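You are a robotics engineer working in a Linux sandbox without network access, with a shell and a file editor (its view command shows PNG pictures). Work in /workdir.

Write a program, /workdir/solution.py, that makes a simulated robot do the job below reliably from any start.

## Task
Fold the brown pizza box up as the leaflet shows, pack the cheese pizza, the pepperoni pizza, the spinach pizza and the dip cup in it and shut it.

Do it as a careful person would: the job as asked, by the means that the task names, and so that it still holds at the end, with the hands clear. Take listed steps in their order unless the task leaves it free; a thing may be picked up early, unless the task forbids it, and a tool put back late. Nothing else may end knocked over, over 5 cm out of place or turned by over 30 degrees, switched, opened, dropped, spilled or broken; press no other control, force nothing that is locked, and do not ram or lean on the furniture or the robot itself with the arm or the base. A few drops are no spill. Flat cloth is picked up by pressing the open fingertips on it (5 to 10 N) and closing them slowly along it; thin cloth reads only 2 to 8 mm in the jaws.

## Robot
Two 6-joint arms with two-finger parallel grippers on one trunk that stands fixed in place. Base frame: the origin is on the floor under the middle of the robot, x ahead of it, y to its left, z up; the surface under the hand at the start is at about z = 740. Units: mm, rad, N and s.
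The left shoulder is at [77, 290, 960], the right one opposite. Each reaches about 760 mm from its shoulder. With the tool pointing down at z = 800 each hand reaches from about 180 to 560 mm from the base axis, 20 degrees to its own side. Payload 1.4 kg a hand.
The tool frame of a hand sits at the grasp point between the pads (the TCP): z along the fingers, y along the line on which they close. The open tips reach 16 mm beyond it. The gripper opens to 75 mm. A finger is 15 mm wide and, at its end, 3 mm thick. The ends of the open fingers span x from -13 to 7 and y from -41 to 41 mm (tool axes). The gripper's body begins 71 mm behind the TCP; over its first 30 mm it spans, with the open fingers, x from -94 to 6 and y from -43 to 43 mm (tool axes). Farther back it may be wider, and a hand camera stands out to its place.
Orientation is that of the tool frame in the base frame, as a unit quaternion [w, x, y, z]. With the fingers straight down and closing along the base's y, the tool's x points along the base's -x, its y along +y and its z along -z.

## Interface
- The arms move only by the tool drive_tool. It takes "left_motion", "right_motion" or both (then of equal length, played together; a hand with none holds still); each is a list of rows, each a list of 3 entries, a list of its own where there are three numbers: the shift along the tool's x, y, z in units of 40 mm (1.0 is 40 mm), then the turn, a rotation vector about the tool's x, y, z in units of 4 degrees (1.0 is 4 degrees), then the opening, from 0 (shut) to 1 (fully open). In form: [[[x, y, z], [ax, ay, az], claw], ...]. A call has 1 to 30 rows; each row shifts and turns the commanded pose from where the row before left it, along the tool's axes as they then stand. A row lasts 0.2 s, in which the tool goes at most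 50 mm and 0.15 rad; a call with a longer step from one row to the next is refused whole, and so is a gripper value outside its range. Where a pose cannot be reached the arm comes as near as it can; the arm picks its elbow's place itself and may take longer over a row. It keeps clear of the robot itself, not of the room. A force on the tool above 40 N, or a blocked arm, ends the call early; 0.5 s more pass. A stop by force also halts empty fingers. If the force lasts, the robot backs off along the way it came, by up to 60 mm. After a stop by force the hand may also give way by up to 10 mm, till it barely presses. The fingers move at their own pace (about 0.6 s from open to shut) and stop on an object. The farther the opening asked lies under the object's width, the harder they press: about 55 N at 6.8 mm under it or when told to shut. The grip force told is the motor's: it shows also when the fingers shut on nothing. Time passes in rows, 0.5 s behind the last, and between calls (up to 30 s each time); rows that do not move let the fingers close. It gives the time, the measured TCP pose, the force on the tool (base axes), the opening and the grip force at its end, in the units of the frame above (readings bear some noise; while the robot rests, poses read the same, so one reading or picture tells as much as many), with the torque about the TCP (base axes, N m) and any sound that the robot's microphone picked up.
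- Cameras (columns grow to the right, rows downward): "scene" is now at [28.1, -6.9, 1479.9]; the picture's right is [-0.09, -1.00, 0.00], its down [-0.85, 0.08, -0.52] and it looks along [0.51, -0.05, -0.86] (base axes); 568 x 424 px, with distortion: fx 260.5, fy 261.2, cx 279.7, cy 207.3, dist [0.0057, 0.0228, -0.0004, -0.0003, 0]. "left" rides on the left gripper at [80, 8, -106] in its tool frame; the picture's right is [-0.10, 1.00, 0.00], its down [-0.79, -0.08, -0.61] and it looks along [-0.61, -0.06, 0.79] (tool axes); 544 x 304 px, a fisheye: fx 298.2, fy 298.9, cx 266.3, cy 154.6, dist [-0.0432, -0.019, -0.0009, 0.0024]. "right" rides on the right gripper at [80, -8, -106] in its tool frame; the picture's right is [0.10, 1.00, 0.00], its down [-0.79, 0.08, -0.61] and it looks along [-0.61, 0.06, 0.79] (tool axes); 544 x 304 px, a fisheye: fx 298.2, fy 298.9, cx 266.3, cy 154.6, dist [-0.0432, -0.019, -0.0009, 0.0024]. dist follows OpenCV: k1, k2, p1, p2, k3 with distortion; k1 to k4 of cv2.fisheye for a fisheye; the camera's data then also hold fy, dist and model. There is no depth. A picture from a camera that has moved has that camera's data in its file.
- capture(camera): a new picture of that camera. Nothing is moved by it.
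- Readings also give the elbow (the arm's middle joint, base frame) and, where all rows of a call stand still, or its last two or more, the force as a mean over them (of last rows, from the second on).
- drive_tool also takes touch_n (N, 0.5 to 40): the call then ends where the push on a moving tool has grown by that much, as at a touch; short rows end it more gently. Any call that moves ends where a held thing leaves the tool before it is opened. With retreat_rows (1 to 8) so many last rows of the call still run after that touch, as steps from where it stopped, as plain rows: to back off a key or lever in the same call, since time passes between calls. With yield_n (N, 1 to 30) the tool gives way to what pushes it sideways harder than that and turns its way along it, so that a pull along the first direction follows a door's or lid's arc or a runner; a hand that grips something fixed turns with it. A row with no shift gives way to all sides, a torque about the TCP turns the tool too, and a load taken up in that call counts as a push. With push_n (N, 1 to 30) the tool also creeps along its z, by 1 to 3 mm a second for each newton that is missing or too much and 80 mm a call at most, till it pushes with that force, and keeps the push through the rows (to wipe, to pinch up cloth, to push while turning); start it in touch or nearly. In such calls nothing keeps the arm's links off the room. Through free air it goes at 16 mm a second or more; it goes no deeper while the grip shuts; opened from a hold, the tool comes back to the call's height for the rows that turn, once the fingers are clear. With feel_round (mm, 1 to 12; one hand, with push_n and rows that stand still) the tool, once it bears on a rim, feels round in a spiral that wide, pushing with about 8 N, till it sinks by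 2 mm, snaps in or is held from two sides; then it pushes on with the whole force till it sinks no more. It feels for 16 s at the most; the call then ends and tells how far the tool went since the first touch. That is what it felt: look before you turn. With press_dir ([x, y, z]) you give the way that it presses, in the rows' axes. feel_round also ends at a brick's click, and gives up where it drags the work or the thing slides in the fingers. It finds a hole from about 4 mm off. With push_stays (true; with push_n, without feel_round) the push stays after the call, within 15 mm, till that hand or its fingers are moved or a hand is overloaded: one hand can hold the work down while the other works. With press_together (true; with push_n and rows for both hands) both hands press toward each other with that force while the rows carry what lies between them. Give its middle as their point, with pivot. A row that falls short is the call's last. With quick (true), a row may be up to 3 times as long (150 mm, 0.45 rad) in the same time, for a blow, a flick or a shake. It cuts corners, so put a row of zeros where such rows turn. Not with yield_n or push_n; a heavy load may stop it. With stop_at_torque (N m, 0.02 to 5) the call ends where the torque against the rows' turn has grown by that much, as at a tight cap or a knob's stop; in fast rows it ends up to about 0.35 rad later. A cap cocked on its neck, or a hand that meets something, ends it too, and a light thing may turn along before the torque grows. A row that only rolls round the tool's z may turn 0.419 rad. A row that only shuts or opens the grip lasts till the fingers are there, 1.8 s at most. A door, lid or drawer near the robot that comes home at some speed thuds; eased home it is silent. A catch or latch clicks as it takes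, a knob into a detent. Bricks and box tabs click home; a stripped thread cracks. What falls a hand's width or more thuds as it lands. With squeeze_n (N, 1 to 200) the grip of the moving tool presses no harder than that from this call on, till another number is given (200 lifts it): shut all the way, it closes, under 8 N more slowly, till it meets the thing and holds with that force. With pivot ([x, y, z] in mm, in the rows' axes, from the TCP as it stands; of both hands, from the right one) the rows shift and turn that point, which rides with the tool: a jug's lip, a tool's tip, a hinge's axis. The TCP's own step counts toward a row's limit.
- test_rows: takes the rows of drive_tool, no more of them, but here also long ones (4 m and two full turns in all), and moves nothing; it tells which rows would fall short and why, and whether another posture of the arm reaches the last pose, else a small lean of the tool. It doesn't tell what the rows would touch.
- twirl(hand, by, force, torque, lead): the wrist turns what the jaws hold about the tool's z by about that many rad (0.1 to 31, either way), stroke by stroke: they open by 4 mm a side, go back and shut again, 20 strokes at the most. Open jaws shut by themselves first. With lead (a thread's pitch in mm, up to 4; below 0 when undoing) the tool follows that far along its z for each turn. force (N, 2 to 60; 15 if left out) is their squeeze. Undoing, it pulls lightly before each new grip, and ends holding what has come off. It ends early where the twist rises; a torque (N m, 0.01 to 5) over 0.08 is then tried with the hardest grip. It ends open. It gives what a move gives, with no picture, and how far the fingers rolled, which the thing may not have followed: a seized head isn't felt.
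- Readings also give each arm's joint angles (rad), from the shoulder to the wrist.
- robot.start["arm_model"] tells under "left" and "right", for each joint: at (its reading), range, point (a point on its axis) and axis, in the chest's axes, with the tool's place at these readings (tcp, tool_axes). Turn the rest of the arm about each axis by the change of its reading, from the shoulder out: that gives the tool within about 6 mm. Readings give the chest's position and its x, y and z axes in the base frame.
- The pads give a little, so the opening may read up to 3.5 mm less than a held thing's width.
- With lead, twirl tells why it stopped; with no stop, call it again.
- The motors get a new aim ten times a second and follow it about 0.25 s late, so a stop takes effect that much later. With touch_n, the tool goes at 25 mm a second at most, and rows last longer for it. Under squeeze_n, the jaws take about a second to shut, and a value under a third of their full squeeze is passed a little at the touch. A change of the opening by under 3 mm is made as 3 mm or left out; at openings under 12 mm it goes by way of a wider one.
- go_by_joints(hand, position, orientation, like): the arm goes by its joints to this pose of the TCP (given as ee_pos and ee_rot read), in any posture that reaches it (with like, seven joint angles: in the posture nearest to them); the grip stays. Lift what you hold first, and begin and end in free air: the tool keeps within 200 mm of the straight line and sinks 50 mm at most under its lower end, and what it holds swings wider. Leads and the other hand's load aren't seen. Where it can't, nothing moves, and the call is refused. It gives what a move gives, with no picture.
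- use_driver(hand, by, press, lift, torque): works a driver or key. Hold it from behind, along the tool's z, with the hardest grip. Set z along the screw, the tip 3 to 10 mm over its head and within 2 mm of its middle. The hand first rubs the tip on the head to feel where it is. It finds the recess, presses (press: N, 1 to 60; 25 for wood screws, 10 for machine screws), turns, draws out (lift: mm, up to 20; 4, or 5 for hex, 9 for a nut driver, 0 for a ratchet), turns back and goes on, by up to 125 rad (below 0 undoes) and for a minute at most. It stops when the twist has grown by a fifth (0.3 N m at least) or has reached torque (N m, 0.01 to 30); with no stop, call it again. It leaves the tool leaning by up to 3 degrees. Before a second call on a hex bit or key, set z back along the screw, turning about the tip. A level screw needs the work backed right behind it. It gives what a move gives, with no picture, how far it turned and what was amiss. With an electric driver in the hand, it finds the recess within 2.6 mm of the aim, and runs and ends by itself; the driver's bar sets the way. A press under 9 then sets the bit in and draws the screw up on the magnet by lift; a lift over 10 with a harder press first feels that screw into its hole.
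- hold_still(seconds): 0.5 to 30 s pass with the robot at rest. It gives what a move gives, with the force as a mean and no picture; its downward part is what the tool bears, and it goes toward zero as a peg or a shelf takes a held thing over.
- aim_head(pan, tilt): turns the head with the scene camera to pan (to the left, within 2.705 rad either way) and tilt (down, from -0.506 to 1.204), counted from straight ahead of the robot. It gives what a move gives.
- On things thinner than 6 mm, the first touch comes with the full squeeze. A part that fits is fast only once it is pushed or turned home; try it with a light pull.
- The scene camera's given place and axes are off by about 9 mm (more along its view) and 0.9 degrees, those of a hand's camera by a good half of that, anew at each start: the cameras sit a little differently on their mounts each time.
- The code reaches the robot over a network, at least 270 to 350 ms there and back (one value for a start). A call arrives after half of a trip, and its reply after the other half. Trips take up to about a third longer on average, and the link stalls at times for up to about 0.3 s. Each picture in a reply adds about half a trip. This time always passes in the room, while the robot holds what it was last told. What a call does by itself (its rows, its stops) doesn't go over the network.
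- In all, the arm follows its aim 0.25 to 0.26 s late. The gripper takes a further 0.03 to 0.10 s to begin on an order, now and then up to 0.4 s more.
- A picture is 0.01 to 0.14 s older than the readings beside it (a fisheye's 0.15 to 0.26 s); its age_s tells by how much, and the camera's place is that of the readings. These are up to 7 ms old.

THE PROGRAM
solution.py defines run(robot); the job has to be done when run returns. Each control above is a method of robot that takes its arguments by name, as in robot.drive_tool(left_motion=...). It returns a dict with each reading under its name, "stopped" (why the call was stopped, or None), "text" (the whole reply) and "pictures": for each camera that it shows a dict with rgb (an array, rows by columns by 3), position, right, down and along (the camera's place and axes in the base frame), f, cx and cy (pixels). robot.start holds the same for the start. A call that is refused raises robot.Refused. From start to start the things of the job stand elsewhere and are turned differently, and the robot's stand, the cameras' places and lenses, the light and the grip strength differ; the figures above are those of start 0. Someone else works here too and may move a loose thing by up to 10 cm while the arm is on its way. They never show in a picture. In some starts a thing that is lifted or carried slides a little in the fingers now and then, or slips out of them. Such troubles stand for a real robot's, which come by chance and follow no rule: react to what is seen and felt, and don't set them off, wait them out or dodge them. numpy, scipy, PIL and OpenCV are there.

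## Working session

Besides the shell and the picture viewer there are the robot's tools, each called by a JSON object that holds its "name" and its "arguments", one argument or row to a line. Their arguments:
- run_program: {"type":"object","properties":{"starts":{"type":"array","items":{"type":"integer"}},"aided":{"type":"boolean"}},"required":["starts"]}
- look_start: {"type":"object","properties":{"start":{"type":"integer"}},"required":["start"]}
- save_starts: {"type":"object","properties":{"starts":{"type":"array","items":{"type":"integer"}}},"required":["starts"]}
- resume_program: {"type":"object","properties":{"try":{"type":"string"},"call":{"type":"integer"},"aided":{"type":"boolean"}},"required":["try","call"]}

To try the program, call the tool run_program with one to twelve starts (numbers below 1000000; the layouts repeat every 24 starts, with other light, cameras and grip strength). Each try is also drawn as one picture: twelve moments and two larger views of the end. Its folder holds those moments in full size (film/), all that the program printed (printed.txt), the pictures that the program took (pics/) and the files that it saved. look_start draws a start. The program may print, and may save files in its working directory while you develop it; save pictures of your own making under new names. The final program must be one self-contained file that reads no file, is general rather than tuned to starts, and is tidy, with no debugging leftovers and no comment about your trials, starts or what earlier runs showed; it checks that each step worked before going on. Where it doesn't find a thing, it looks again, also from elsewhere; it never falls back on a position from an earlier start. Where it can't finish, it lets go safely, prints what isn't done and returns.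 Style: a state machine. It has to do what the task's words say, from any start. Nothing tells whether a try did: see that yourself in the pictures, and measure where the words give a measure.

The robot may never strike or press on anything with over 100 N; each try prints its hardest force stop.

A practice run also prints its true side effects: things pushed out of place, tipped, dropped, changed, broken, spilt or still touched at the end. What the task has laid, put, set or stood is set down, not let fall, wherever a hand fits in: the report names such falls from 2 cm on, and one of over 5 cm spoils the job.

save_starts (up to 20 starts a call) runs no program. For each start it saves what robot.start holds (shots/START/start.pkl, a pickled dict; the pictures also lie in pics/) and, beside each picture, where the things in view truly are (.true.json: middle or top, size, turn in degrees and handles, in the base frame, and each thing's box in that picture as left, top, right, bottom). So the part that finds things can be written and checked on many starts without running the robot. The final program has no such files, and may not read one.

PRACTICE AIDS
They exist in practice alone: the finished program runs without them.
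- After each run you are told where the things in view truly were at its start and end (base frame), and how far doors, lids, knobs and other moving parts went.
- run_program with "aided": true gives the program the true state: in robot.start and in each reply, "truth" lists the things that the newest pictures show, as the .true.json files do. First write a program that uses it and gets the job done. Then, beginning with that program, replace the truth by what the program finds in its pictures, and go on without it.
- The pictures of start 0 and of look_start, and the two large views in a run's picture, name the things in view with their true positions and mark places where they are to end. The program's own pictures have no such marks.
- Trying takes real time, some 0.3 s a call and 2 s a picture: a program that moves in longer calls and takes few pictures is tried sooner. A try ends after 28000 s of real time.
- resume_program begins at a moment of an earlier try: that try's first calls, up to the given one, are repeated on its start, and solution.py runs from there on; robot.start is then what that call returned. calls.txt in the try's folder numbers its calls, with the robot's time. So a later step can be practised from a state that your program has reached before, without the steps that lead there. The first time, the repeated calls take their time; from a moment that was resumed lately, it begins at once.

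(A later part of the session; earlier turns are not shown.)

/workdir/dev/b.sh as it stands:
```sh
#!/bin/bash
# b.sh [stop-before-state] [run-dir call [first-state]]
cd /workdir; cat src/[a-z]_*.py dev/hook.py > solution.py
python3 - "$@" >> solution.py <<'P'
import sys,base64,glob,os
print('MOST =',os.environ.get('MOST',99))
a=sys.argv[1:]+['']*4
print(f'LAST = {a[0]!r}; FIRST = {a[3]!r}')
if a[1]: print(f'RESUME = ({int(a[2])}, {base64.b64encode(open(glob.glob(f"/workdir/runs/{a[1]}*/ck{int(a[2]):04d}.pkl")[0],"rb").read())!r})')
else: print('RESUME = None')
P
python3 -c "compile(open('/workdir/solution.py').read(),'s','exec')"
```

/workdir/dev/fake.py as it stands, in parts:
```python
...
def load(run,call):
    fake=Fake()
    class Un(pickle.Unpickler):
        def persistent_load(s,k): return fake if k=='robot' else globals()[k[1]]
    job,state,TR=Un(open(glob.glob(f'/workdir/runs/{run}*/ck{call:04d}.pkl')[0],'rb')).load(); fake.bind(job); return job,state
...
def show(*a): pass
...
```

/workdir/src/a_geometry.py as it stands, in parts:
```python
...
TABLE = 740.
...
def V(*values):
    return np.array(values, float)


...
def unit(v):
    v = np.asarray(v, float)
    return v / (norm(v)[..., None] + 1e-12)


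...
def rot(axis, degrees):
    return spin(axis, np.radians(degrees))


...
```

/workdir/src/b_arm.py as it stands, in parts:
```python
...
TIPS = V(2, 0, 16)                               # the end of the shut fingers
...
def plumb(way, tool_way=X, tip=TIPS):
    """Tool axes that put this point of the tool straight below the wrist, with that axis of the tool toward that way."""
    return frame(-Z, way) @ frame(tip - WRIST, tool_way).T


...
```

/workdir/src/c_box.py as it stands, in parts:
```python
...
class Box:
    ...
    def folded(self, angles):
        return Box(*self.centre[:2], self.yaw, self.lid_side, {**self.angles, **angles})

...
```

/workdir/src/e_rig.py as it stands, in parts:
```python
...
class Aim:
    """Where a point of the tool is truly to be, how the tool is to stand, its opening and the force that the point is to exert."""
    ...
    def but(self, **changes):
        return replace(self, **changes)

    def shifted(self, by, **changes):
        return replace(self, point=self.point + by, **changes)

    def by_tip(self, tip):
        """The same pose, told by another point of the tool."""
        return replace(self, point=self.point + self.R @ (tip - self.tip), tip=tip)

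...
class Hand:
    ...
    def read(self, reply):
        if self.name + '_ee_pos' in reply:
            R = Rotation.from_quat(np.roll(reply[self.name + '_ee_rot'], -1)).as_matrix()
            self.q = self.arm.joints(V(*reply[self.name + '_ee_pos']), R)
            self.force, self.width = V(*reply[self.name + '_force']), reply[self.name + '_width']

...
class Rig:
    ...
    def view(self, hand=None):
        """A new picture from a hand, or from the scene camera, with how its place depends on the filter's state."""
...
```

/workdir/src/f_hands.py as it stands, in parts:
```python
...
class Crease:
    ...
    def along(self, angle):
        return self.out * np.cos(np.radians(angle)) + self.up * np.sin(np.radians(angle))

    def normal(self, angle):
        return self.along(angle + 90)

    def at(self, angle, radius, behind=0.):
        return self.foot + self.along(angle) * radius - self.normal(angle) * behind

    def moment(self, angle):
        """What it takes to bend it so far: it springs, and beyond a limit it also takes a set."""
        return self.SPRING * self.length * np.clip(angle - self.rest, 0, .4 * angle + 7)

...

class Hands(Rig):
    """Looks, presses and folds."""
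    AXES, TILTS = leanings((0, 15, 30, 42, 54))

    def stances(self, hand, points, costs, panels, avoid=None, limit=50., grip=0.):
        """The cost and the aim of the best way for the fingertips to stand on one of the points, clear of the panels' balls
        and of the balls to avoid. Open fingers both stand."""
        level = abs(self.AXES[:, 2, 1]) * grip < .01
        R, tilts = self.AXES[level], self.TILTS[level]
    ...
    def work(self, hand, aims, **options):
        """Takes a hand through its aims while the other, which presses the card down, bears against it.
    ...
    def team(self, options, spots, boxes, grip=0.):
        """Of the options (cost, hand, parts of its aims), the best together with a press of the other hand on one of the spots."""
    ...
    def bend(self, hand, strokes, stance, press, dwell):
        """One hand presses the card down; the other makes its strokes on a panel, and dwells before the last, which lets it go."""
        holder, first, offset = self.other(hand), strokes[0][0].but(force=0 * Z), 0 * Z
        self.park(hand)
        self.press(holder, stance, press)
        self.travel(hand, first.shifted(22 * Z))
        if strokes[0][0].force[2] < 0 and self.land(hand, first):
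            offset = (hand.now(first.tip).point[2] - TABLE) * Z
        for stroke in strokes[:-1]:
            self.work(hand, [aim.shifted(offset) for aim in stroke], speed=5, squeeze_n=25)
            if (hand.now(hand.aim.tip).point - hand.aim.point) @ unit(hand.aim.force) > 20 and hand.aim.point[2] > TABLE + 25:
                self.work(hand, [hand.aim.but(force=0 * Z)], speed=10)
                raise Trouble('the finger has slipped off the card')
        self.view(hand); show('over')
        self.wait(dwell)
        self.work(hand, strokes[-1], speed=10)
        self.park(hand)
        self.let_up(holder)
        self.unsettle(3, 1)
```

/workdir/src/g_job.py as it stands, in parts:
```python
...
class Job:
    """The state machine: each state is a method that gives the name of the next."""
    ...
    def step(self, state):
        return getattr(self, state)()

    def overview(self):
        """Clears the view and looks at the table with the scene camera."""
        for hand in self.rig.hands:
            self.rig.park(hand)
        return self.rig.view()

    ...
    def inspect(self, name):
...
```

View /workdir/runs/039_start4/film.png

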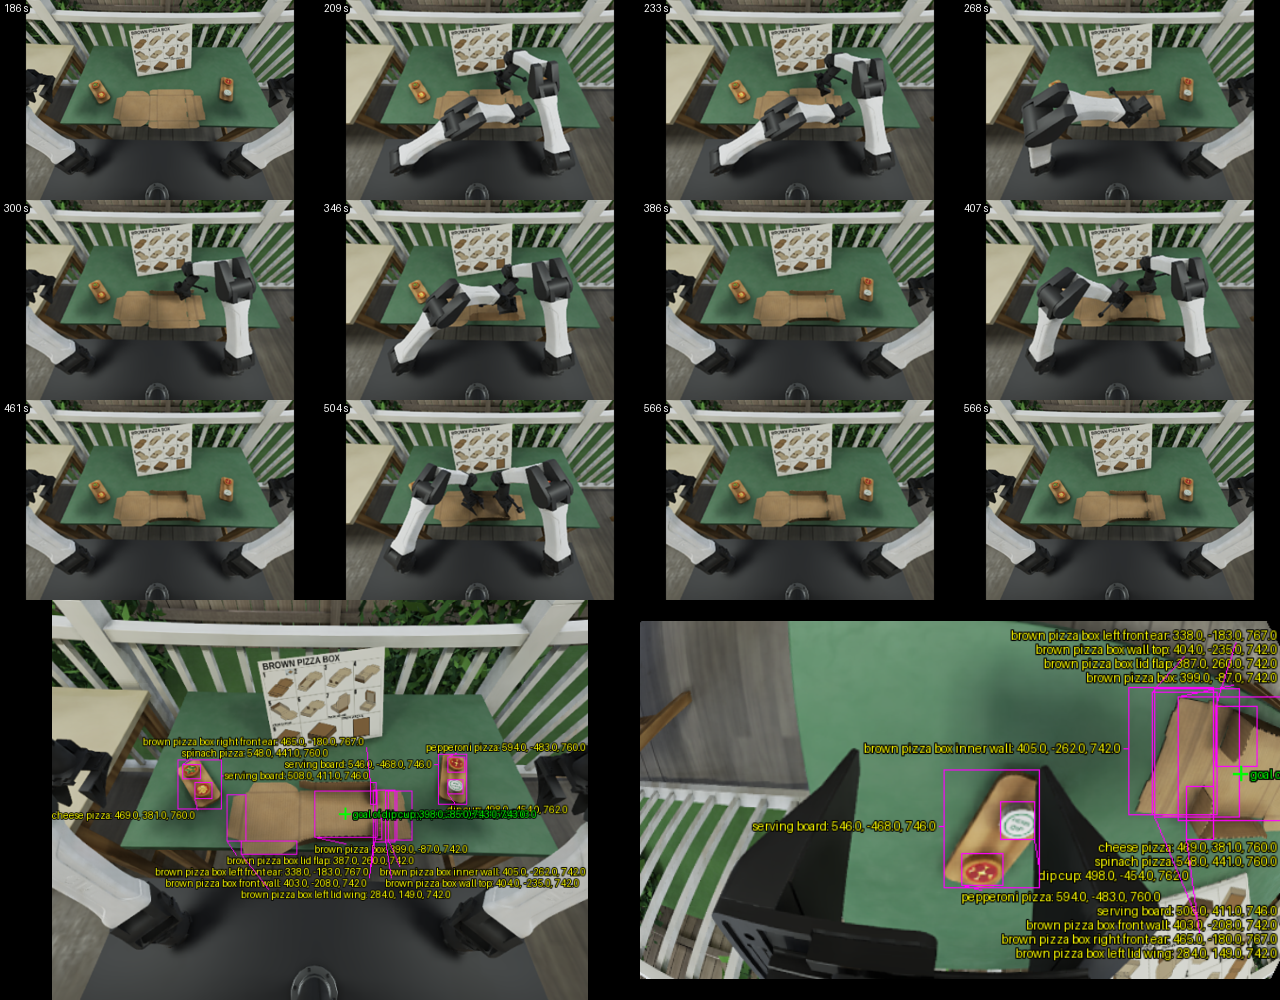

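```bash
cd /workdir; cat runs/039_start4/detail.txt | cut -c1-220; ls runs/039_start4 runs/039_start4/pics; cat dev/off.py dev/mont.py
```

```text
#160 land l aim [ 0. 80.  8.] off [ 0.7 -0.1  2.1] f [0. 0. 0.] load [ 3.  -3.  -7.3] F [0.2 0.6 2.6] w 60.0
#161 land l aim [ 0. 80.  2.] off [0.  0.6 3.2] f [0. 0. 0.] load [  4.5  -4.2 -11.6] F [-1.8  3.1  6.9] w 59.8
#162 press l aim [ 0.7 79.2  4.1] off [-1.8  0.4 -1.2] f [ 0.   0.  -9.6] load [ 0.3 -0.  -8.6] F [ 1.2 -0.7 10.4] w 59.8
#163 press l aim [ 0.7 79.2  2.9] off [-2.8  0.7 -1.6] f [  0.   0. -16.] load [  0.3   0.2 -14.5] F [ 0.   0.5 18.2] w 59.8
#164 press l aim [ 0.7 79.2  1.3] off [-2.9  0.7 -0.4] f [  0.   0. -16.] load [  1.3  -0.6 -17.9] F [ 1.   2.1 22. ] w 59.8
#166 bend r aim [ 102.3 -129.8   28.6] off [-0.9  1.1  3.5] f [0. 0. 0.] load [ 1.2 -1.  -4.7] F [ 0.3 -0.   2.7] w 33.7
#166 bend l aim [ 0.7 79.2  1.3] off [-3.   0.5 -0.3] f [  0.   0. -16.] load [  1.3  -0.6 -17.8] F [-1.2  1.2 19.1] w 59.8
#167 bend r aim [ 102.3 -129.8   28.6] off [-2.5  0.   0.8] f [0. 0. 0.] load [ 0.5 -0.2 -0.4] F [5.8 3.2 2.3] w 2.4
#167 bend l aim [ 0.7 79.2  1.3] off [-3.   0.5 -0.4] f [  0.   0. -16.] load [  1.2  -0.5 -17.5] F [-1.6  2.1 20.2] w 59.8
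#169 bend r aim [ 73.6 -60.2  29.7] off [-3.  -8.1  0. ] f [0. 0. 0.] load [ 1.   3.9 -2.5] F [ 0.9 -3.5  1.4] w 2.6
#169 bend l aim [ 0.7 79.2  1.3] off [-2.8  0.4 -0.4] f [  0.   0. -16.] load [  1.1  -0.4 -17.6] F [-1.2  3.7 18.8] w 59.8
#172 bend r aim [ 55.9 -91.9  65.3] off [-0.1 -1.1 -2.4] f [0. 0. 0.] load [0.5 0.2 3.1] F [ 0.4  1.4 -3.2] w 22.4
#172 bend l aim [ 0.7 79.2  1.3] off [-2.7  0.3 -0.4] f [  0.   0. -16.] load [  1.1  -0.4 -17.5] F [-1.8  2.6 19.4] w 59.8
#174 let_up l aim [ 0.7 79.2 31.3] off [-0.3 -2.2 -2.3] f [0. 0. 0.] load [-2.1  2.6  7.3] F [ 0.6  0.5 -3.1] w 60.0
#176 look_from l aim [-33.7  47.  122.1] off [-0.4 -3.7 -2.8] f [0. 0. 0.] load [-3.1  2.   4.5] F [ 2.  -4.4 -2. ] w 75.0
#180 look_from r aim [  6.9 -20.8 135.3] off [-1.  -1.2 -0.3] f [0. 0. 0.] load [ 1.   1.6 -0.9] F [ 3.3 -0.6 -0.2] w 75.0
#185 land l aim [-40.  80.   8.] off [-0.5 -0.5  1.5] f [0. 0. 0.] load [1.6 1.1 2.8] F [-2.   1.7  2.2] w 60.0
#186 land l aim [-40.  80.   2.] off [-1.6 -1.8  5.2] f [0. 0. 0.] load [ 1.3  0.2 -0.9] F [1.1 1.2 6.9] w 60.0
#187 press l aim [-39.9  80.3   4.8] off [-1.3 -0.6 -0.9] f [ 0.   0.  -9.6] load [ 1.   0.9 -8.4] F [0.8 1.6 6.8] w 59.8
#188 press l aim [-39.9  80.3   3.9] off [-1.5 -0.  -1.2] f [  0.   0. -16.] load [  0.8   1.  -14.5] F [ 6.6 -0.9 13. ] w 59.7
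#189 press l aim [-39.9  80.3   2.8] off [-1.6 -0.1 -0.3] f [  0.   0. -16.] load [  0.8   0.9 -14.8] F [ 3.3 -0.5 13.8] w 59.8
#191 bend r aim [-102.2 -129.5   28.6] off [-1.3 -0.6  0.9] f [0. 0. 0.] load [0.9 0.3 0.2] F [-0.5 -0.5  1.6] w 34.9
#191 bend l aim [-39.9  80.3   2.8] off [-1.8 -0.1 -0.3] f [  0.   0. -16.] load [  1.    1.  -14.4] F [ 3.4 -0.5 13.6] w 59.8
#192 bend r aim [-102.2 -129.5   28.6] off [-4.4  0.9  1. ] f [0. 0. 0.] load [ 1.5 -1.1  1.8] F [ 2.8 -2.   0.5] w 2.2
#192 bend l aim [-39.9  80.3   2.8] off [-1.9  0.  -0.4] f [  0.   0. -16.] load [  1.    1.1 -14.4] F [ 3.3  1.1 14.7] w 59.8
#194 bend r aim [-74.5 -59.6  29.8] off [-1.9 -5.8  4.3] f [0. 0. 0.] load [ 0.2  1.1 -5.1] F [ 4.1 -0.6  2.5] w 2.4
#194 bend l aim [-39.9  80.3   2.8] off [-2.   0.2 -0.4] f [  0.   0. -16.] load [  1.2   1.  -14.2] F [ 3.1  1.4 15.1] w 59.8
#197 bend r aim [-57.1 -91.4  65.7] off [ 0.6 -0.7 -1.8] f [0. 0. 0.] load [0.7 0.2 4.2] F [ 1.1  0.4 -2.8] w 22.3
#197 bend l aim [-39.9  80.3   2.8] off [-2.2  0.3 -0.5] f [  0.   0. -16.] load [  1.    0.9 -14.6] F [ 1.7  1.  14. ] w 59.8
#199 let_up l aim [-39.9  80.3  32.8] off [-0.4 -2.8 -1.4] f [0. 0. 0.] load [1.9 2.1 2.6] F [ 2.  -0.7 -3.6] w 60.0
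#202 look_from l aim [-80.4 -84.1 136.8] off [-2.   0.1 -2.6] f [0. 0. 0.] load [ 1.3 -0.8  0.1] F [ 0.1 -0.9 -1. ] w 75.0
#206 look_from r aim [  6.9 -20.8 135.3] off [-0.3 -1.3 -1.3] f [0. 0. 0.] load [0.4 0.5 0.7] F [3.9 0.1 0.7] w 75.0
runs/039_start4:
calls.txt
ck0183.pkl
ck0209.pkl
detail.txt
film
film.png
pics
printed.txt
solution.py
view0170.pkl
view0177.pkl
view0181.pkl
view0183.pkl
view0195.pkl
view0203.pkl
view0207.pkl
view0209.pkl

runs/039_start4/pics:
200_scene.json
200_scene.png
213_right.json
213_right.png
221_left.json
221_left.png
226_right.json
226_right.png
228_scene.json
228_scene.png
241_right.json
241_right.png
250_left.json
250_left.png
254_right.json
254_right.png
257_scene.json
257_scene.png
import json, glob, pickle, time, os
from PIL import Image
for f in sorted(glob.glob('/workdir/src/[a-z]_*.py')): exec(open(f).read())
np.set_printoptions(precision=1, suppress=True, linewidth=200)
def loadpic(f):
    d=json.load(open(f.replace('.png','.json'))); d['rgb']=np.array(Image.open(f).convert('RGB')); return d
def start(s): return pickle.load(open(f'/workdir/shots/{s}/start.pkl','rb'))
def truth(s):
    th={}
    for c in ['scene','left','right']:
        for t in json.load(open(f'/workdir/shots/{s}/pics/000_{c}.true.json'))['things']: th[t['name']]=t
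    return th
def truebox(t):
    y=t['yaw']; return Box(*t['centre'][:2],y,1) if abs(y)<90 else Box(*t['centre'][:2],y%360-180,-1)
def draw(v,box,sc=2):
    im=cv2.resize(v.rgb,None,fx=sc,fy=sc,interpolation=cv2.INTER_CUBIC); idx,face,uv,n,backed=v.outline(box)
    for p,k in zip(uv,backed): cv2.circle(im,(int((p[0]+.5)*sc),int((p[1]+.5)*sc)),1,(0,255,255) if k else (255,0,255),-1)
    return im
def tile(ims,cols,f='/tmp/m.png'):
    ims=list(ims); h=max(i.shape[0] for i in ims); w=max(i.shape[1] for i in ims); W=np.zeros((h*((len(ims)+cols-1)//cols),w*cols,3),np.uint8)
    for k,i in enumerate(ims): W[k//cols*h:k//cols*h+i.shape[0],k%cols*w:k%cols*w+i.shape[1]]=i
    Image.fromarray(W).save(f)
import sys
from PIL import Image, ImageDraw
def mont(files,out='/tmp/m.png',cols=3,scale=1.0):
    ims=[Image.open(f).convert('RGB') for f in files]
    ims=[i.resize((int(i.width*scale),int(i.height*scale)),Image.LANCZOS) for i in ims]
    w=max(i.width for i in ims); rows=[ims[k:k+cols] for k in range(0,len(ims),cols)]
    hs=[max(i.height for i in r) for r in rows]
    W=Image.new('RGB',(w*min(cols,len(ims)),sum(hs)))
    y=0;k=0
    for r,h in zip(rows,hs):
        for j,i in enumerate(r):
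            W.paste(i,(j*w,y)); ImageDraw.Draw(W).text((j*w+3,y+2),files[k].split('/')[-1],fill=(255,255,0)); k+=1
        y+=h
    W.save(out)
if __name__=='__main__':
    mont(sys.argv[3:],cols=int(sys.argv[1]),scale=float(sys.argv[2]))
```

```bash
cd /workdir; python3 dev/mont.py 2 1.3 runs/039_start4/pics/{250_left,254_right,241_right,213_right}.png; python3 - <<'P'
from PIL import Image
im=Image.open('/workdir/runs/039_start4/pics/257_scene.png'); print(im.size)
P
```

```text
(568, 424)
```

View /tmp/m.png

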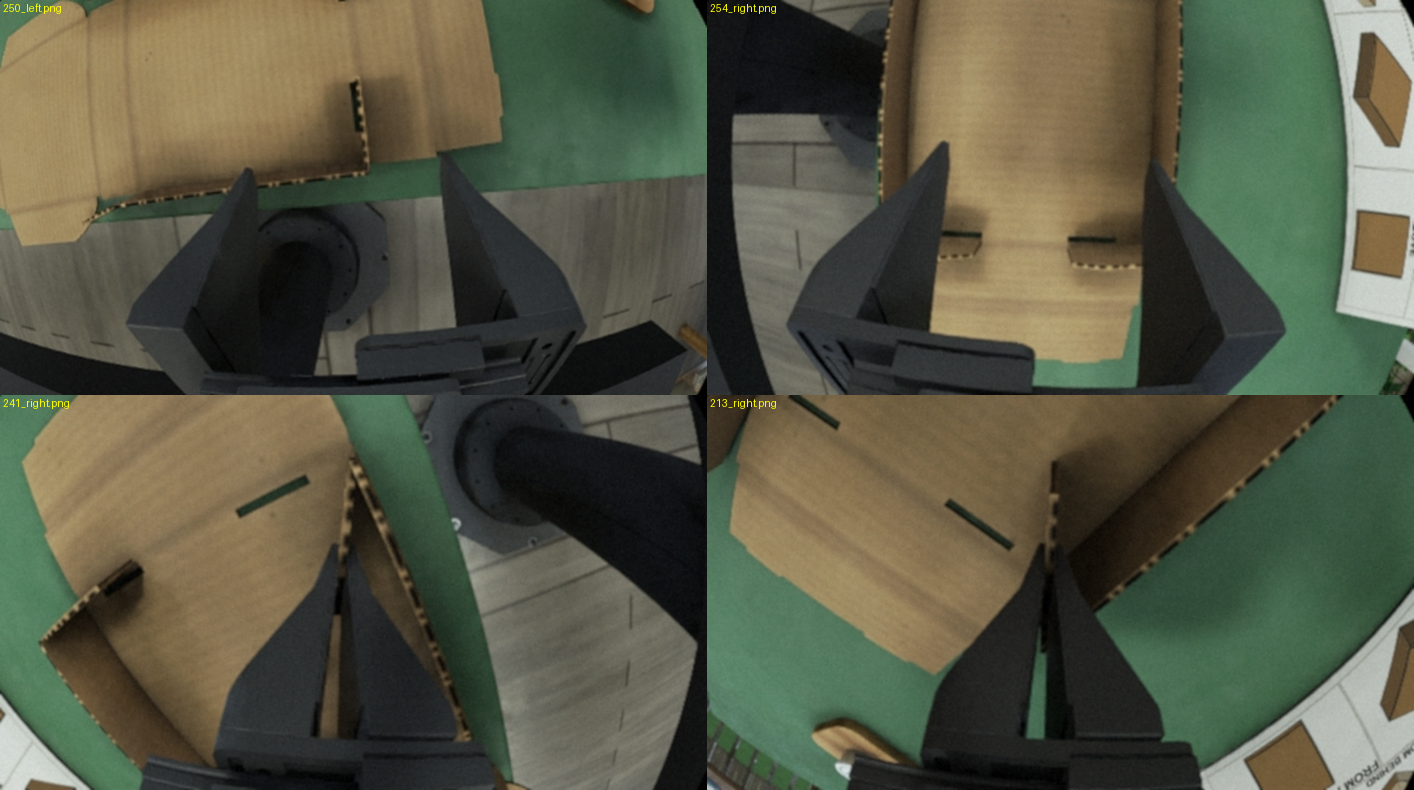

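```bash
cd /workdir; python3 - <<'P'
s=open('src/f_hands.py').read()
s=s.replace('''class Hands(Rig):''','''class Front(Crease):
    """The front wall, the wall top and the inner wall, which roll up together. The curl is the sum of the upper two creases."""
    INNER = 44.2

    def __init__(self, box, x):
        super().__init__(box, 'front wall', V(x, -144.5, 0))
        self.curl = box.angles['wall top'] + box.angles['inner wall']

    def touch(self, wall, curl, radius, behind=0.):
        """A point of the inner wall, and the force there that holds all three creases so."""
        knee = self.at(wall, self.width) + 3.5 * self.along(wall + curl / 2)
        point = knee + 3.5 * self.along(wall + curl / 2) + radius * self.along(wall + curl) - behind * self.normal(wall + curl)
        levers = np.cross(np.cross(self.out, self.up), [point - self.foot, point - knee])
        moments = self.moment(wall), self.SPRING * self.length * np.clip((curl - self.curl) / 2, 0, .2 * curl + 7)
        return point, levers.T @ np.linalg.solve(levers @ levers.T + 30 * np.eye(2), moments)

    def scoop(self, sign, lean):
        """Strokes by which the outer finger of the open hand pries the edge up, gets under it and bends all three creases."""
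        def aim(wall, curl, under, push, shift=0 * Z, bears=1):
            grip = np.interp(wall + curl, (70, 130), (1, .45))
            tip = V(4, 37.5 * grip * sign, 16)
            point, force = self.touch(wall, curl, self.INNER) if wall + curl < 90 else self.touch(wall, curl, self.INNER - 12, 1.5)
            force = force - np.interp(wall, (20, 50), (push, 0)) * unit(point - self.foot) + np.interp(wall, (30, 55), (5, 0)) * Z
            point = point - np.interp(wall + curl, (40, 89, 90), (under, max(under, 12 * (under > 2)), 0)) * Z
            force = force * bears if point[2] > TABLE + .5 else V(*force[:2] * bears, -7)
            return Aim(point + shift, rot(self.out, lean) @ plumb(self.out, sign * Y, tip), grip, tip, force)

        strokes, wall, curl = [], self.rest, self.curl
        if wall < 5:
            strokes = [[aim(0, 0, 1.5, 0, 8 * self.out, 0)], [aim(0, 0, 1.5, 11)], [aim(0, 0, 1.5, 7)] + [aim(a, .9 * a, 1.5, 5) for a in (2, 4, 7, 10)],
                       [aim(a, .9 * a, 1.5, 5) for a in range(14, 35, 4)], [aim(32, 29, 1.5, 0, shift * self.out, 0) for shift in (3, 13)] + [aim(20, 10, 12, 0, 15 * self.out, 0)]]
            wall, curl = 8, 2
        way = [(a, np.interp(a, (wall, 45, 90), (curl, max(curl, 36), 66))) for a in np.arange(90, wall + 2, -5)[::-1]] + [(90, c) for c in range(72, 103, 6)]
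        arc = [aim(a, c, 12, 2) for a, c in way]
        back = [aim(a, c, 12, 0, bears=max(1 - k / 4, 0)) for k, (a, c) in enumerate(np.linspace(way[-1], (45, 42), 7))]
        return [*strokes, [aim(wall, curl, 12, 0, 9 * self.out, 0)], [aim(wall, curl, 12, 3)], arc[:5], arc[5:-6], arc[-6:], back + [back[-1].shifted(8 * self.out + 25 * Z)]]

    def tuck(self, sign, lean):
        """Strokes by which one finger curls the inner wall over and down, while the other comes to bear on the front wall."""
        def aim(wall, curl, behind=1.5):
            point, force = self.touch(wall, curl, 30, behind)
            spread = (self.foot - point) @ self.out + 1.5 + np.interp(curl, (115, 145), (16, 0))
            grip = (spread if curl > 90 else 53) / 75
            tip = V(4, -(37.5 * grip + np.interp(wall + curl, (150, 180), (3, 0))) * sign, 16)
            level = np.interp(curl, (90, 120, 145), (force @ self.out, 0, -self.moment(90) / 45))
            lift = force[2] if curl < 100 else self.normal(wall + curl)[2] * 9
            return Aim(point, rot(self.out, lean) @ plumb(np.cross(self.out, Z) * sign), grip, tip, level * self.out + lift * Z)

        way = [(a, np.interp(a, (self.rest, 90), (self.curl, 78))) for a in np.linspace(self.rest, 90, 9)]
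        last = aim(90, 180).by_tip(TIPS)
        return [[aim(*way[0], 14).but(force=0 * Z)], [aim(*pair) for pair in way], [aim(90, c) for c in range(84, 121, 6)],
                [aim(90, c) for c in range(125, 151, 5)], [aim(90, c) for c in range(155, 181, 5)], [last.but(grip=0.)] * 2,
                [last.but(grip=0., force=last.force * 1.6)],
                [last.but(grip=.35, force=0 * Z), last.shifted(45 * Z, grip=.35, force=0 * Z)]]


class Hands(Rig):''')
s=s.replace('''            self.work(hand, [aim.shifted(offset) for aim in stroke], speed=5, squeeze_n=25)
''','''            self.work(hand, [aim.shifted(offset) for aim in stroke], speed=5, squeeze_n=25)
            if PEEK: self.view(hand); show('stroke')
''')
s=s.replace("        self.view(hand); show('over')\n","        if not PEEK: self.view(hand); show('over')\n")
open('src/f_hands.py','w').write(s)
s=open('src/g_job.py').read()
s+='''
    def front(self):
        rig = self.rig
        angles = rig.box.angles
        fronts = [Front(rig.box, x) for x in (0, -15, 15)]
        spots = [(x, y) for x in range(-40, 41, 20) for y in range(-10, 61, 14)]
        boxes = [rig.box.folded({'front wall': 90, 'wall top': a, 'inner wall': a}) for a in (30, 50)]
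        if sum(angles[name] for name in ('front wall', 'wall top', 'inner wall')) < 85:
            options = [(abs(lean) / 12 + k / 2, hand, front.scoop(sign, lean)) for hand in rig.hands for k, front in enumerate(fronts) for lean in (0, -14, 14) for sign in (1, -1)]
            rig.bend(*rig.team(options, spots, boxes, grip=.8), press=18, dwell=10)
            angles.update({'front wall': 52, 'wall top': 26, 'inner wall': 26})
            self.inspect('front wall')
            return 'front'
        options = [(abs(lean) / 12 + k / 2, hand, front.tuck(sign, lean)) for hand in rig.hands for k, front in enumerate(fronts) for lean in (0, -14, 14) for sign in (1, -1)]
        rig.bend(*rig.team(options, spots, boxes, grip=.8), press=18, dwell=1)
        angles.update({'front wall': 90, 'wall top': 90, 'inner wall': 90})
        self.inspect('front wall')
        return 'back_ears'
'''
open('src/g_job.py','w').write(s)
s=open('dev/b.sh').read()
s=s.replace("print('MOST =',os.environ.get('MOST',99))","print('MOST =',os.environ.get('MOST',99)); print('PEEK =',os.environ.get('PEEK',0))")
open('dev/b.sh','w').write(s)
s=open('dev/fake.py').read()
s+="PEEK=0\n"
open('dev/fake.py','w').write(s)
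P
cat > /tmp/t.py <<'P'
exec(open('/workdir/dev/fake.py').read())
job,state=load('039',209)
def insp(s,name): s.overview()
Job.inspect=insp
b=job.rig.box
f=Front(b,0)
for st in f.scoop(1,0):
    print()
    for a in st: print((a.point-b.centre)@b.axes,a.force@b.axes,round(a.grip,2))
f=Front(b.folded({'front wall': 52, 'wall top': 26, 'inner wall': 26}),0)
for st in f.tuck(1,0):
    print()
    for a in st: print((a.point-b.centre)@b.axes,a.force@b.axes,round(a.grip*75),(a.by_tip(TIPS).point-b.centre)@b.axes)
t=time.time()
while state!='back_ears': state=job.step(state); print(state,job.rig.robot.t,job.rig.robot.n,time.time()-t)
P
python3 /tmp/t.py
```

```text
[  -0.  -203.7    0. ] [ 0.  0. -7.] 1.0

[  -0.  -195.7    0. ] [-0. 11. -7.] 1.0

[  -0.  -195.7    0. ] [-0.  7. -7.] 1.0
[  -0.  -195.6    5. ] [-0.   5.   4.9] 1.0
[  -0.  -195.2    9.9] [-0.   5.   4.8] 1.0
[  -0.  -194.    17.2] [0.  4.9 4.7] 1.0
[  -0.  -192.3   24.5] [0.  4.9 4.5] 1.0

[  -0.  -189.2   33.8] [0.  5.2 4.1] 1.0
[  -0.  -185.    42.7] [0.  5.7 3.5] 1.0
[  -0.  -179.9   51.1] [0.  5.8 2.9] 1.0
[  -0.  -174.    58.8] [0.  5.5 2.5] 1.0
[  -0.  -167.2   65.8] [0.  4.7 2.6] 1.0
[  -0.  -159.8   72. ] [0.  4.  2.1] 1.0

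[   0.  -166.5   69.1] [0. 0. 0.] 1.0
[   0.  -176.5   69.1] [0. 0. 0.] 1.0
[  -0.  -201.2   30.9] [0. 0. 0.] 1.0

[   0.  -203.5    4.9] [0. 0. 0.] 1.0

[   0.  -194.5    4.9] [-0.   2.6  5.1] 1.0

[   0.  -190.    21.8] [-0.   1.2  5.6] 1.0
[  -0.  -184.9   33.1] [-0.   1.9  5.3] 1.0
[  -0.  -178.4   43.6] [0.  2.4 4.9] 1.0
[  -0.  -170.4   53. ] [0.  2.8 4.5] 1.0
[  -0.  -161.4   61.2] [0.  2.7 3.4] 1.0

[   0.  -151.3   68. ] [-0.   2.5  2.6] 0.99
[   0.  -140.6   73.3] [-0.   2.4  1.7] 0.9
[  -0.  -130.3   81. ] [-0.   2.3  1. ] 0.82
[  -0.  -122.9   79.7] [-0.   3.1 -0.9] 0.75
[   0.  -114.    81.3] [-0.   3.1 -1.1] 0.67
[   0.  -105.    81.9] [-0.   3.2 -1.3] 0.59
[  0.  -96.1  81.4] [-0.   3.2 -1.6] 0.52
[  0.  -87.4  79.9] [-0.   3.3 -1.8] 0.45
[  0.  -79.1  77.4] [ 0.   3.3 -2.2] 0.45
[  0.  -71.3  74. ] [-0.   3.3 -2.6] 0.45
[  0.  -64.   69.7] [-0.   3.2 -3. ] 0.45

[  0.  -62.3  66.4] [-0.   3.1 -3.5] 0.45
[  0. -61.  63.] [-0.   2.9 -4. ] 0.45
[  0.  -60.   59.5] [-0.   2.7 -4.5] 0.45
[ -0.  -59.5  55.8] [ 0.   2.5 -5. ] 0.45
[ -0.  -59.2  52.2] [ 0.   2.2 -5.5] 0.45
[  0.  -59.4  48.6] [-0.  2. -6.] 0.45

[  0.  -59.4  48.6] [-0.  2. -6.] 0.45
[  0.  -66.6  59. ] [ 0.   2.  -3.7] 0.45
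[ -0.  -76.9  68. ] [-0.   1.5 -2. ] 0.45
[ -0.  -89.8  74.6] [-0.   0.8 -0.8] 0.45
[   0.  -104.6   78.1] [0. 0. 0.] 0.52
[   0.  -120.5   77.9] [0. 0. 0.] 0.68
[  -0.  -135.6   73.9] [0. 0. 0.] 0.84
[  -0.  -143.6   98.9] [0. 0. 0.] 0.84

[  -0.  -133.9   78.6] [0. 0. 0.] 53 [   1.9 -104.4   79.1]

[  -0.  -121.7   75.6] [0. 0. 0.] 53 [  1.9 -92.2  76.1]
[  -0.  -113.7   76.9] [0.  0.4 0.2] 53 [  1.9 -84.2  77.4]
[   0.  -105.7   77.3] [0.  0.9 0.2] 53 [  1.9 -76.2  77.8]
[  0.  -97.7  76.9] [-0.   1.4  0.2] 53 [  1.9 -68.2  77.3]
[  0.  -90.   75.5] [ 0.   1.9 -0. ] 53 [  1.9 -60.5  76. ]
[  0.  -82.6  73.4] [-0.   2.4 -0.3] 53 [  1.9 -53.1  73.8]
[ -0.  -75.6  70.4] [ 0.   2.8 -0.7] 53 [  1.9 -46.3  70.9]
[ -0.  -69.1  66.8] [-0.   3.2 -1.3] 53 [  1.9 -40.6  67.3]
[  0.  -63.2  62.5] [ 0.   3.6 -1.9] 53 [  1.9 -35.5  63. ]

[ -0.  -62.2  59.2] [-0.   3.1 -3. ] 53 [  1.9 -35.1  59.7]
[ -0.  -61.7  55.8] [ 0.   2.6 -4. ] 53 [  1.9 -35.2  56.3]
[ -0.  -61.4  52.4] [ 0.   1.7 -4.9] 53 [  1.9 -35.1  52.9]
[  0.  -61.5  49. ] [-0.   1.  -8.8] 53 [  1.9 -35.2  49.5]
[ -0.  -61.9  45.7] [ 0.   0.5 -8.6] 52 [  1.9 -35.9  46.2]
[  0.  -62.7  42.4] [-0.   0.2 -8.2] 51 [  1.9 -37.   42.9]
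[  0.  -63.8  39.2] [ 0.   0.  -7.8] 48 [  1.9 -40.   39.7]

[  0.  -65.   36.7] [-0.   1.3 -7.4] 44 [  1.9 -43.1  37.1]
[  0.  -66.3  34.2] [-0.   2.5 -6.9] 40 [  1.9 -46.4  34.7]
[  0.  -67.9  31.9] [ 0.   3.8 -6.4] 36 [  1.9 -50.1  32.4]
[ -0.  -69.6  29.8] [-0.   5.  -5.8] 31 [  1.9 -54.   30.3]
[ -0.  -71.5  27.8] [-0.   6.3 -5.2] 27 [  1.9 -58.2  28.3]
[ -0.  -73.5  26. ] [-0.   6.3 -4.5] 25 [  1.9 -61.3  26.5]

[  0.  -75.7  24.4] [-0.   6.3 -3.8] 22 [  1.9 -64.5  24.8]
[ -0.  -78.   22.9] [-0.   6.3 -3.1] 20 [  1.9 -68.   23.4]
[ -0.  -80.4  21.7] [-0.   6.3 -2.3] 18 [  1.9 -71.6  22.2]
[ -0.  -82.9  20.7] [-0.   6.3 -1.6] 15 [  1.9 -75.4  21.2]
[ -0.  -85.5  20. ] [-0.   6.3 -0.8] 13 [  1.9 -79.2  20.4]
[ -0.  -88.1  19.4] [-0.   6.3 -0. ] 10 [  1.9 -83.1  19.9]

[  1.9 -83.1  19.9] [-0.   6.3 -0. ] 0 [  1.9 -83.1  19.9]
[  1.9 -83.1  19.9] [-0.   6.3 -0. ] 0 [  1.9 -83.1  19.9]

[  1.9 -83.1  19.9] [ 0.  10.1 -0. ] 0 [  1.9 -83.1  19.9]

[  1.9 -83.1  19.9] [0. 0. 0.] 26 [  1.9 -83.1  19.9]
[  1.9 -83.1  64.9] [0. 0. 0.] 26 [  1.9 -83.1  64.9]
team 3.3 right [  -0.  -203.7    0. ] [0.25, 0.2, -0.95] holder [-0. 60.  3.] [-0.0, -0.7, -0.72]
front 77.39999999999999 25 3.3638126850128174
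team 3.9 right [  -0.  -133.9   78.6] [0.24, 0.01, -0.97] holder [-40.  60.   3.] [0.49, -0.49, -0.72]
back_ears 128.95000000000002 45 7.388670921325684
```

```bash
cd /workdir; sed -i 's/tip = V(4, -(37.5 \* grip + np/tip = V(4, (37.5 * grip + np/' src/f_hands.py; python3 /tmp/t.py | tail -32; PEEK=1 MOST=2 dev/b.sh back_ears 039 209
```

```text
[ -0.  -61.7  55.8] [ 0.   2.6 -4. ] 53 [  1.9 -88.2  56.3]
[ -0.  -61.4  52.4] [ 0.   1.7 -4.9] 53 [  1.9 -87.8  52.9]
[  0.  -61.5  49. ] [-0.   1.  -8.8] 53 [  1.9 -87.8  49.5]
[ -0.  -61.9  45.7] [ 0.   0.5 -8.6] 52 [  1.9 -88.   46.2]
[  0.  -62.7  42.4] [-0.   0.2 -8.2] 51 [  1.9 -88.4  42.9]
[  0.  -63.8  39.2] [ 0.   0.  -7.8] 48 [  1.9 -87.6  39.7]

[  0.  -65.   36.7] [-0.   1.3 -7.4] 44 [  1.9 -86.9  37.1]
[  0.  -66.3  34.2] [-0.   2.5 -6.9] 40 [  1.9 -86.2  34.7]
[  0.  -67.9  31.9] [ 0.   3.8 -6.4] 36 [  1.9 -85.6  32.4]
[ -0.  -69.6  29.8] [-0.   5.  -5.8] 31 [  1.9 -85.2  30.3]
[ -0.  -71.5  27.8] [-0.   6.3 -5.2] 27 [  1.9 -84.8  28.3]
[ -0.  -73.5  26. ] [-0.   6.3 -4.5] 25 [  1.9 -85.8  26.5]

[  0.  -75.7  24.4] [-0.   6.3 -3.8] 22 [  1.9 -86.9  24.8]
[ -0.  -78.   22.9] [-0.   6.3 -3.1] 20 [  1.9 -88.1  23.4]
[ -0.  -80.4  21.7] [-0.   6.3 -2.3] 18 [  1.9 -89.3  22.2]
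[ -0.  -82.9  20.7] [-0.   6.3 -1.6] 15 [  1.9 -90.5  21.2]
[ -0.  -85.5  20. ] [-0.   6.3 -0.8] 13 [  1.9 -91.8  20.4]
[ -0.  -88.1  19.4] [-0.   6.3 -0. ] 10 [  1.9 -93.1  19.9]

[  1.9 -93.1  19.9] [-0.   6.3 -0. ] 0 [  1.9 -93.1  19.9]
[  1.9 -93.1  19.9] [-0.   6.3 -0. ] 0 [  1.9 -93.1  19.9]

[  1.9 -93.1  19.9] [ 0.  10.1 -0. ] 0 [  1.9 -93.1  19.9]

[  1.9 -93.1  19.9] [0. 0. 0.] 26 [  1.9 -93.1  19.9]
[  1.9 -93.1  64.9] [0. 0. 0.] 26 [  1.9 -93.1  64.9]
team 3.3 right [  -0.  -203.7    0. ] [0.25, 0.2, -0.95] holder [-0. 60.  3.] [-0.0, -0.7, -0.72]
front 77.39999999999999 25 3.3161683082580566
team 1.3 right [  -0.  -133.9   78.6] [0.24, 0.01, -0.97] holder [-0. 60.  3.] [-0.0, -0.49, -0.87]
back_ears 128.15 45 4.443947792053223
```

{"name": "resume_program", "arguments": {
  "try": "039_start4",
  "call": 209,
  "aided": true
}}

```text
start 4: the program ran to its end; ended at 783 s after 93 calls; force stops 0; side effects: none; picture: runs/040_start4/film.png
truly, at the start (base frame, mm): brown pizza box middle [466.0, -72.0, 741.0], turned 5.0 degrees; cheese pizza middle [469.0, 381.0, 760.0], turned -53.0 degrees; brown pizza box inside top [466.0, -70.0, 743.0], turned 5.0 degrees; pepperoni pizza middle [594.0, -483.0, 760.0], turned 113.0 degrees; spinach pizza middle [548.0, 441.0, 760.0], turned 27.0 degrees; dip cup middle [498.0, -454.0, 762.0], turned 73.0 degrees; brown pizza box left front ear middle [362.0, -204.0, 741.0], turned to -0.0 degrees (shut 90.0, open 0.0); brown pizza box left side middle [351.0, -82.0, 741.0], turned to 0.0 degrees (shut 90.0, open 0.0); brown pizza box front wall middle [477.0, -192.0, 741.0], turned to -0.0 degrees (shut 90.0, open 0.0); brown pizza box wall top middle [479.0, -219.0, 741.0],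 turned to -0.0 degrees (shut 90.0, open 0.0); brown pizza box inner wall middle [482.0, -246.0, 741.0], turned to 0.0 degrees (shut 90.0, open 0.0); brown pizza box left back ear middle [340.0, 37.0, 741.0], turned to 0.0 degrees (shut 90.0, open 0.0); brown pizza box right front ear middle [592.0, -183.0, 741.0], turned to -0.0 degrees (shut 90.0, open 0.0); brown pizza box back wall middle [454.0, 49.0, 741.0], turned to -0.0 degrees (shut 90.0, open 0.0); brown pizza box right side middle [581.0, -61.0, 741.0], turned to 0.0 degrees (shut 90.0, open 0.0); brown pizza box lid flap middle [433.0, 274.0, 741.0], turned to 0.0 degrees (shut 90.0, open 0.0)
truly, at the end (base frame, mm): brown pizza box middle [399.0, -91.0, 742.0], turned 2.0 degrees; cheese pizza middle [469.0, 381.0, 760.0], turned -53.0 degrees; brown pizza box inside top [399.0, -89.0, 743.0], turned 2.0 degrees; pepperoni pizza middle [594.0, -483.0, 760.0], turned 113.0 degrees; spinach pizza middle [548.0, 441.0, 760.0], turned 27.0 degrees; dip cup middle [498.0, -454.0, 762.0], turned 73.0 degrees; serving board middle [508.0, 411.0, 746.0], turned -53.0 degrees; serving board middle [546.0, -468.0, 746.0], turned 73.0 degrees; brown pizza box inner wall middle [405.0, -266.0, 744.0], turned to -1.2 degrees (shut 90.0, open 0.0); brown pizza box lid flap middle [389.0, 256.0, 742.0], turned to 0.0 degrees (shut 90.0, open 0.0); brown pizza box wall top middle [404.0, -239.0, 744.0], turned to -1.6 degrees (shut 90.0, open 0.0); brown pizza box left front ear middle [339.0, -186.0, 767.0], turned to 89.5 degrees (shut 90.0, open 0.0); brown pizza box front wall middle [403.0, -212.0, 743.0], turned to 2.7 degrees (shut 90.0, open 0.0); brown pizza box right front ear middle [465.0, -184.0, 767.0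], turned to 86.1 degrees (shut 90.0, open 0.0)
truly, parts that move: brown pizza box left front ear turns from 90 (shut) to 0 (open) degrees: -0 at the start, -13.3 to 149.8 on the way, 89.5 at the end; brown pizza box left side turns from 90 (shut) to 0 (open) degrees: 0 at the start, 0 to 88.7 on the way, 87.3 at the end; brown pizza box front wall turns from 90 (shut) to 0 (open) degrees: -0 at the start, -0 to 8.5 on the way, 2.7 at the end; brown pizza box wall top turns from 90 (shut) to 0 (open) degrees: -0 at the start, -1.6 to 6.1 on the way, -1.6 at the end; brown pizza box inner wall turns from 90 (shut) to 0 (open) degrees: 0 at the start, -1.3 to 5.3 on the way, -1.2 at the end; brown pizza box left back ear turns from 90 (shut) to 0 (open) degrees: 0 at the start, -13.4 to 0 on the way, -13.3 at the end; brown pizza box right front ear turns from 90 (shut) to 0 (open) degrees: -0 at the start, -14.9 to 144.3 on the way, 86.1 at the end; brown pizza box back wall turns from 90 (shut) to 0 (open) degrees: -0 at the start, -0 to -0 on the way, 0 at the end
 TRUE [399. -89.   2.] 0 {'near front ear': 90, 'far front ear': 86, 'near side': 87, 'near back ear': -13, 'far side': 88, 'far back ear': -15}
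#256 == next front t=674.8
#256 team 3.3 right [  -0.  -203.7    0. ] [0.25, 0.2, -0.95] holder [-0. 60.  3.] [-0.0, -0.7, -0.72]
#271 stroke TRUE [399. -90.   2.] 0 {'near front ear': 90, 'far front ear': 86, 'near side': 87, 'near back ear': -13, 'far side': 88, 'far back ear': -15}
#273 stroke TRUE [399. -90.   2.] 0 {'near front ear': 90, 'far front ear': 86, 'near side': 87, 'near back ear': -13, 'far side': 88, 'far back ear': -15}
#275 stroke TRUE [399. -90.   2.] 0 {'inner wall': 5, 'wall top': 6, 'near front ear': 90, 'front wall': 8, 'far front ear': 86, 'near side': 87, 'near back ear': -13, 'far side': 88, 'far back ear': -15}
#277 stroke TRUE [399. -90.   2.] 0 {'wall top': -2, 'near front ear': 90, 'front wall': 3, 'far front ear': 86, 'near side': 87, 'near back ear': -13, 'far side': 88, 'far back ear': -15}
#279 stroke TRUE [399. -90.   2.] 0 {'wall top': -2, 'near front ear': 90, 'front wall': 3, 'far front ear': 86, 'near side': 87, 'near back ear': -13, 'far side': 88, 'far back ear': -15}
#281 stroke TRUE [399. -90.   2.] 0 {'wall top': -2, 'near front ear': 90, 'front wall': 3, 'far front ear': 86, 'near side': 87, 'near back ear': -13, 'far side': 88, 'far back ear': -15}
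#283 stroke TRUE [399. -90.   2.] 0 {'wall top': -2, 'near front ear': 90, 'front wall': 3, 'far front ear': 86, 'near side': 87, 'near back ear': -13, 'far side': 88, 'far back ear': -15}
#285 stroke TRUE [399. -90.   2.] 0 {'wall top': -2, 'near front ear': 90, 'front wall': 3, 'far front ear': 86, 'near side': 87, 'near back ear': -13, 'far side': 88, 'far back ear': -15}
#287 stroke TRUE [399. -90.   2.] 0 {'wall top': -2, 'near front ear': 90, 'front wall': 3, 'far front ear': 86, 'near side': 87, 'near back ear': -13, 'far side': 88, 'far back ear': -15}
#289 stroke TRUE [399. -91.   2.] 0 {'wall top': -2, 'near front ear': 90, 'front wall': 3, 'far front ear': 86, 'near side': 87, 'near back ear': -13, 'far side': 88, 'far back ear': -15}
#296 rest TRUE [399. -91.   2.] 0 {'near front ear': 90, 'front wall': 3, 'far front ear': 86, 'near side': 87, 'near back ear': -13, 'far side': 88, 'far back ear': -15}
#300 rest TRUE [399. -91.   2.] 0 {'wall top': -2, 'near front ear': 90, 'front wall': 3, 'far front ear': 86, 'near side': 87, 'near back ear': -13, 'far side': 88, 'far back ear': -15}
#302 == next front t=782.8
```

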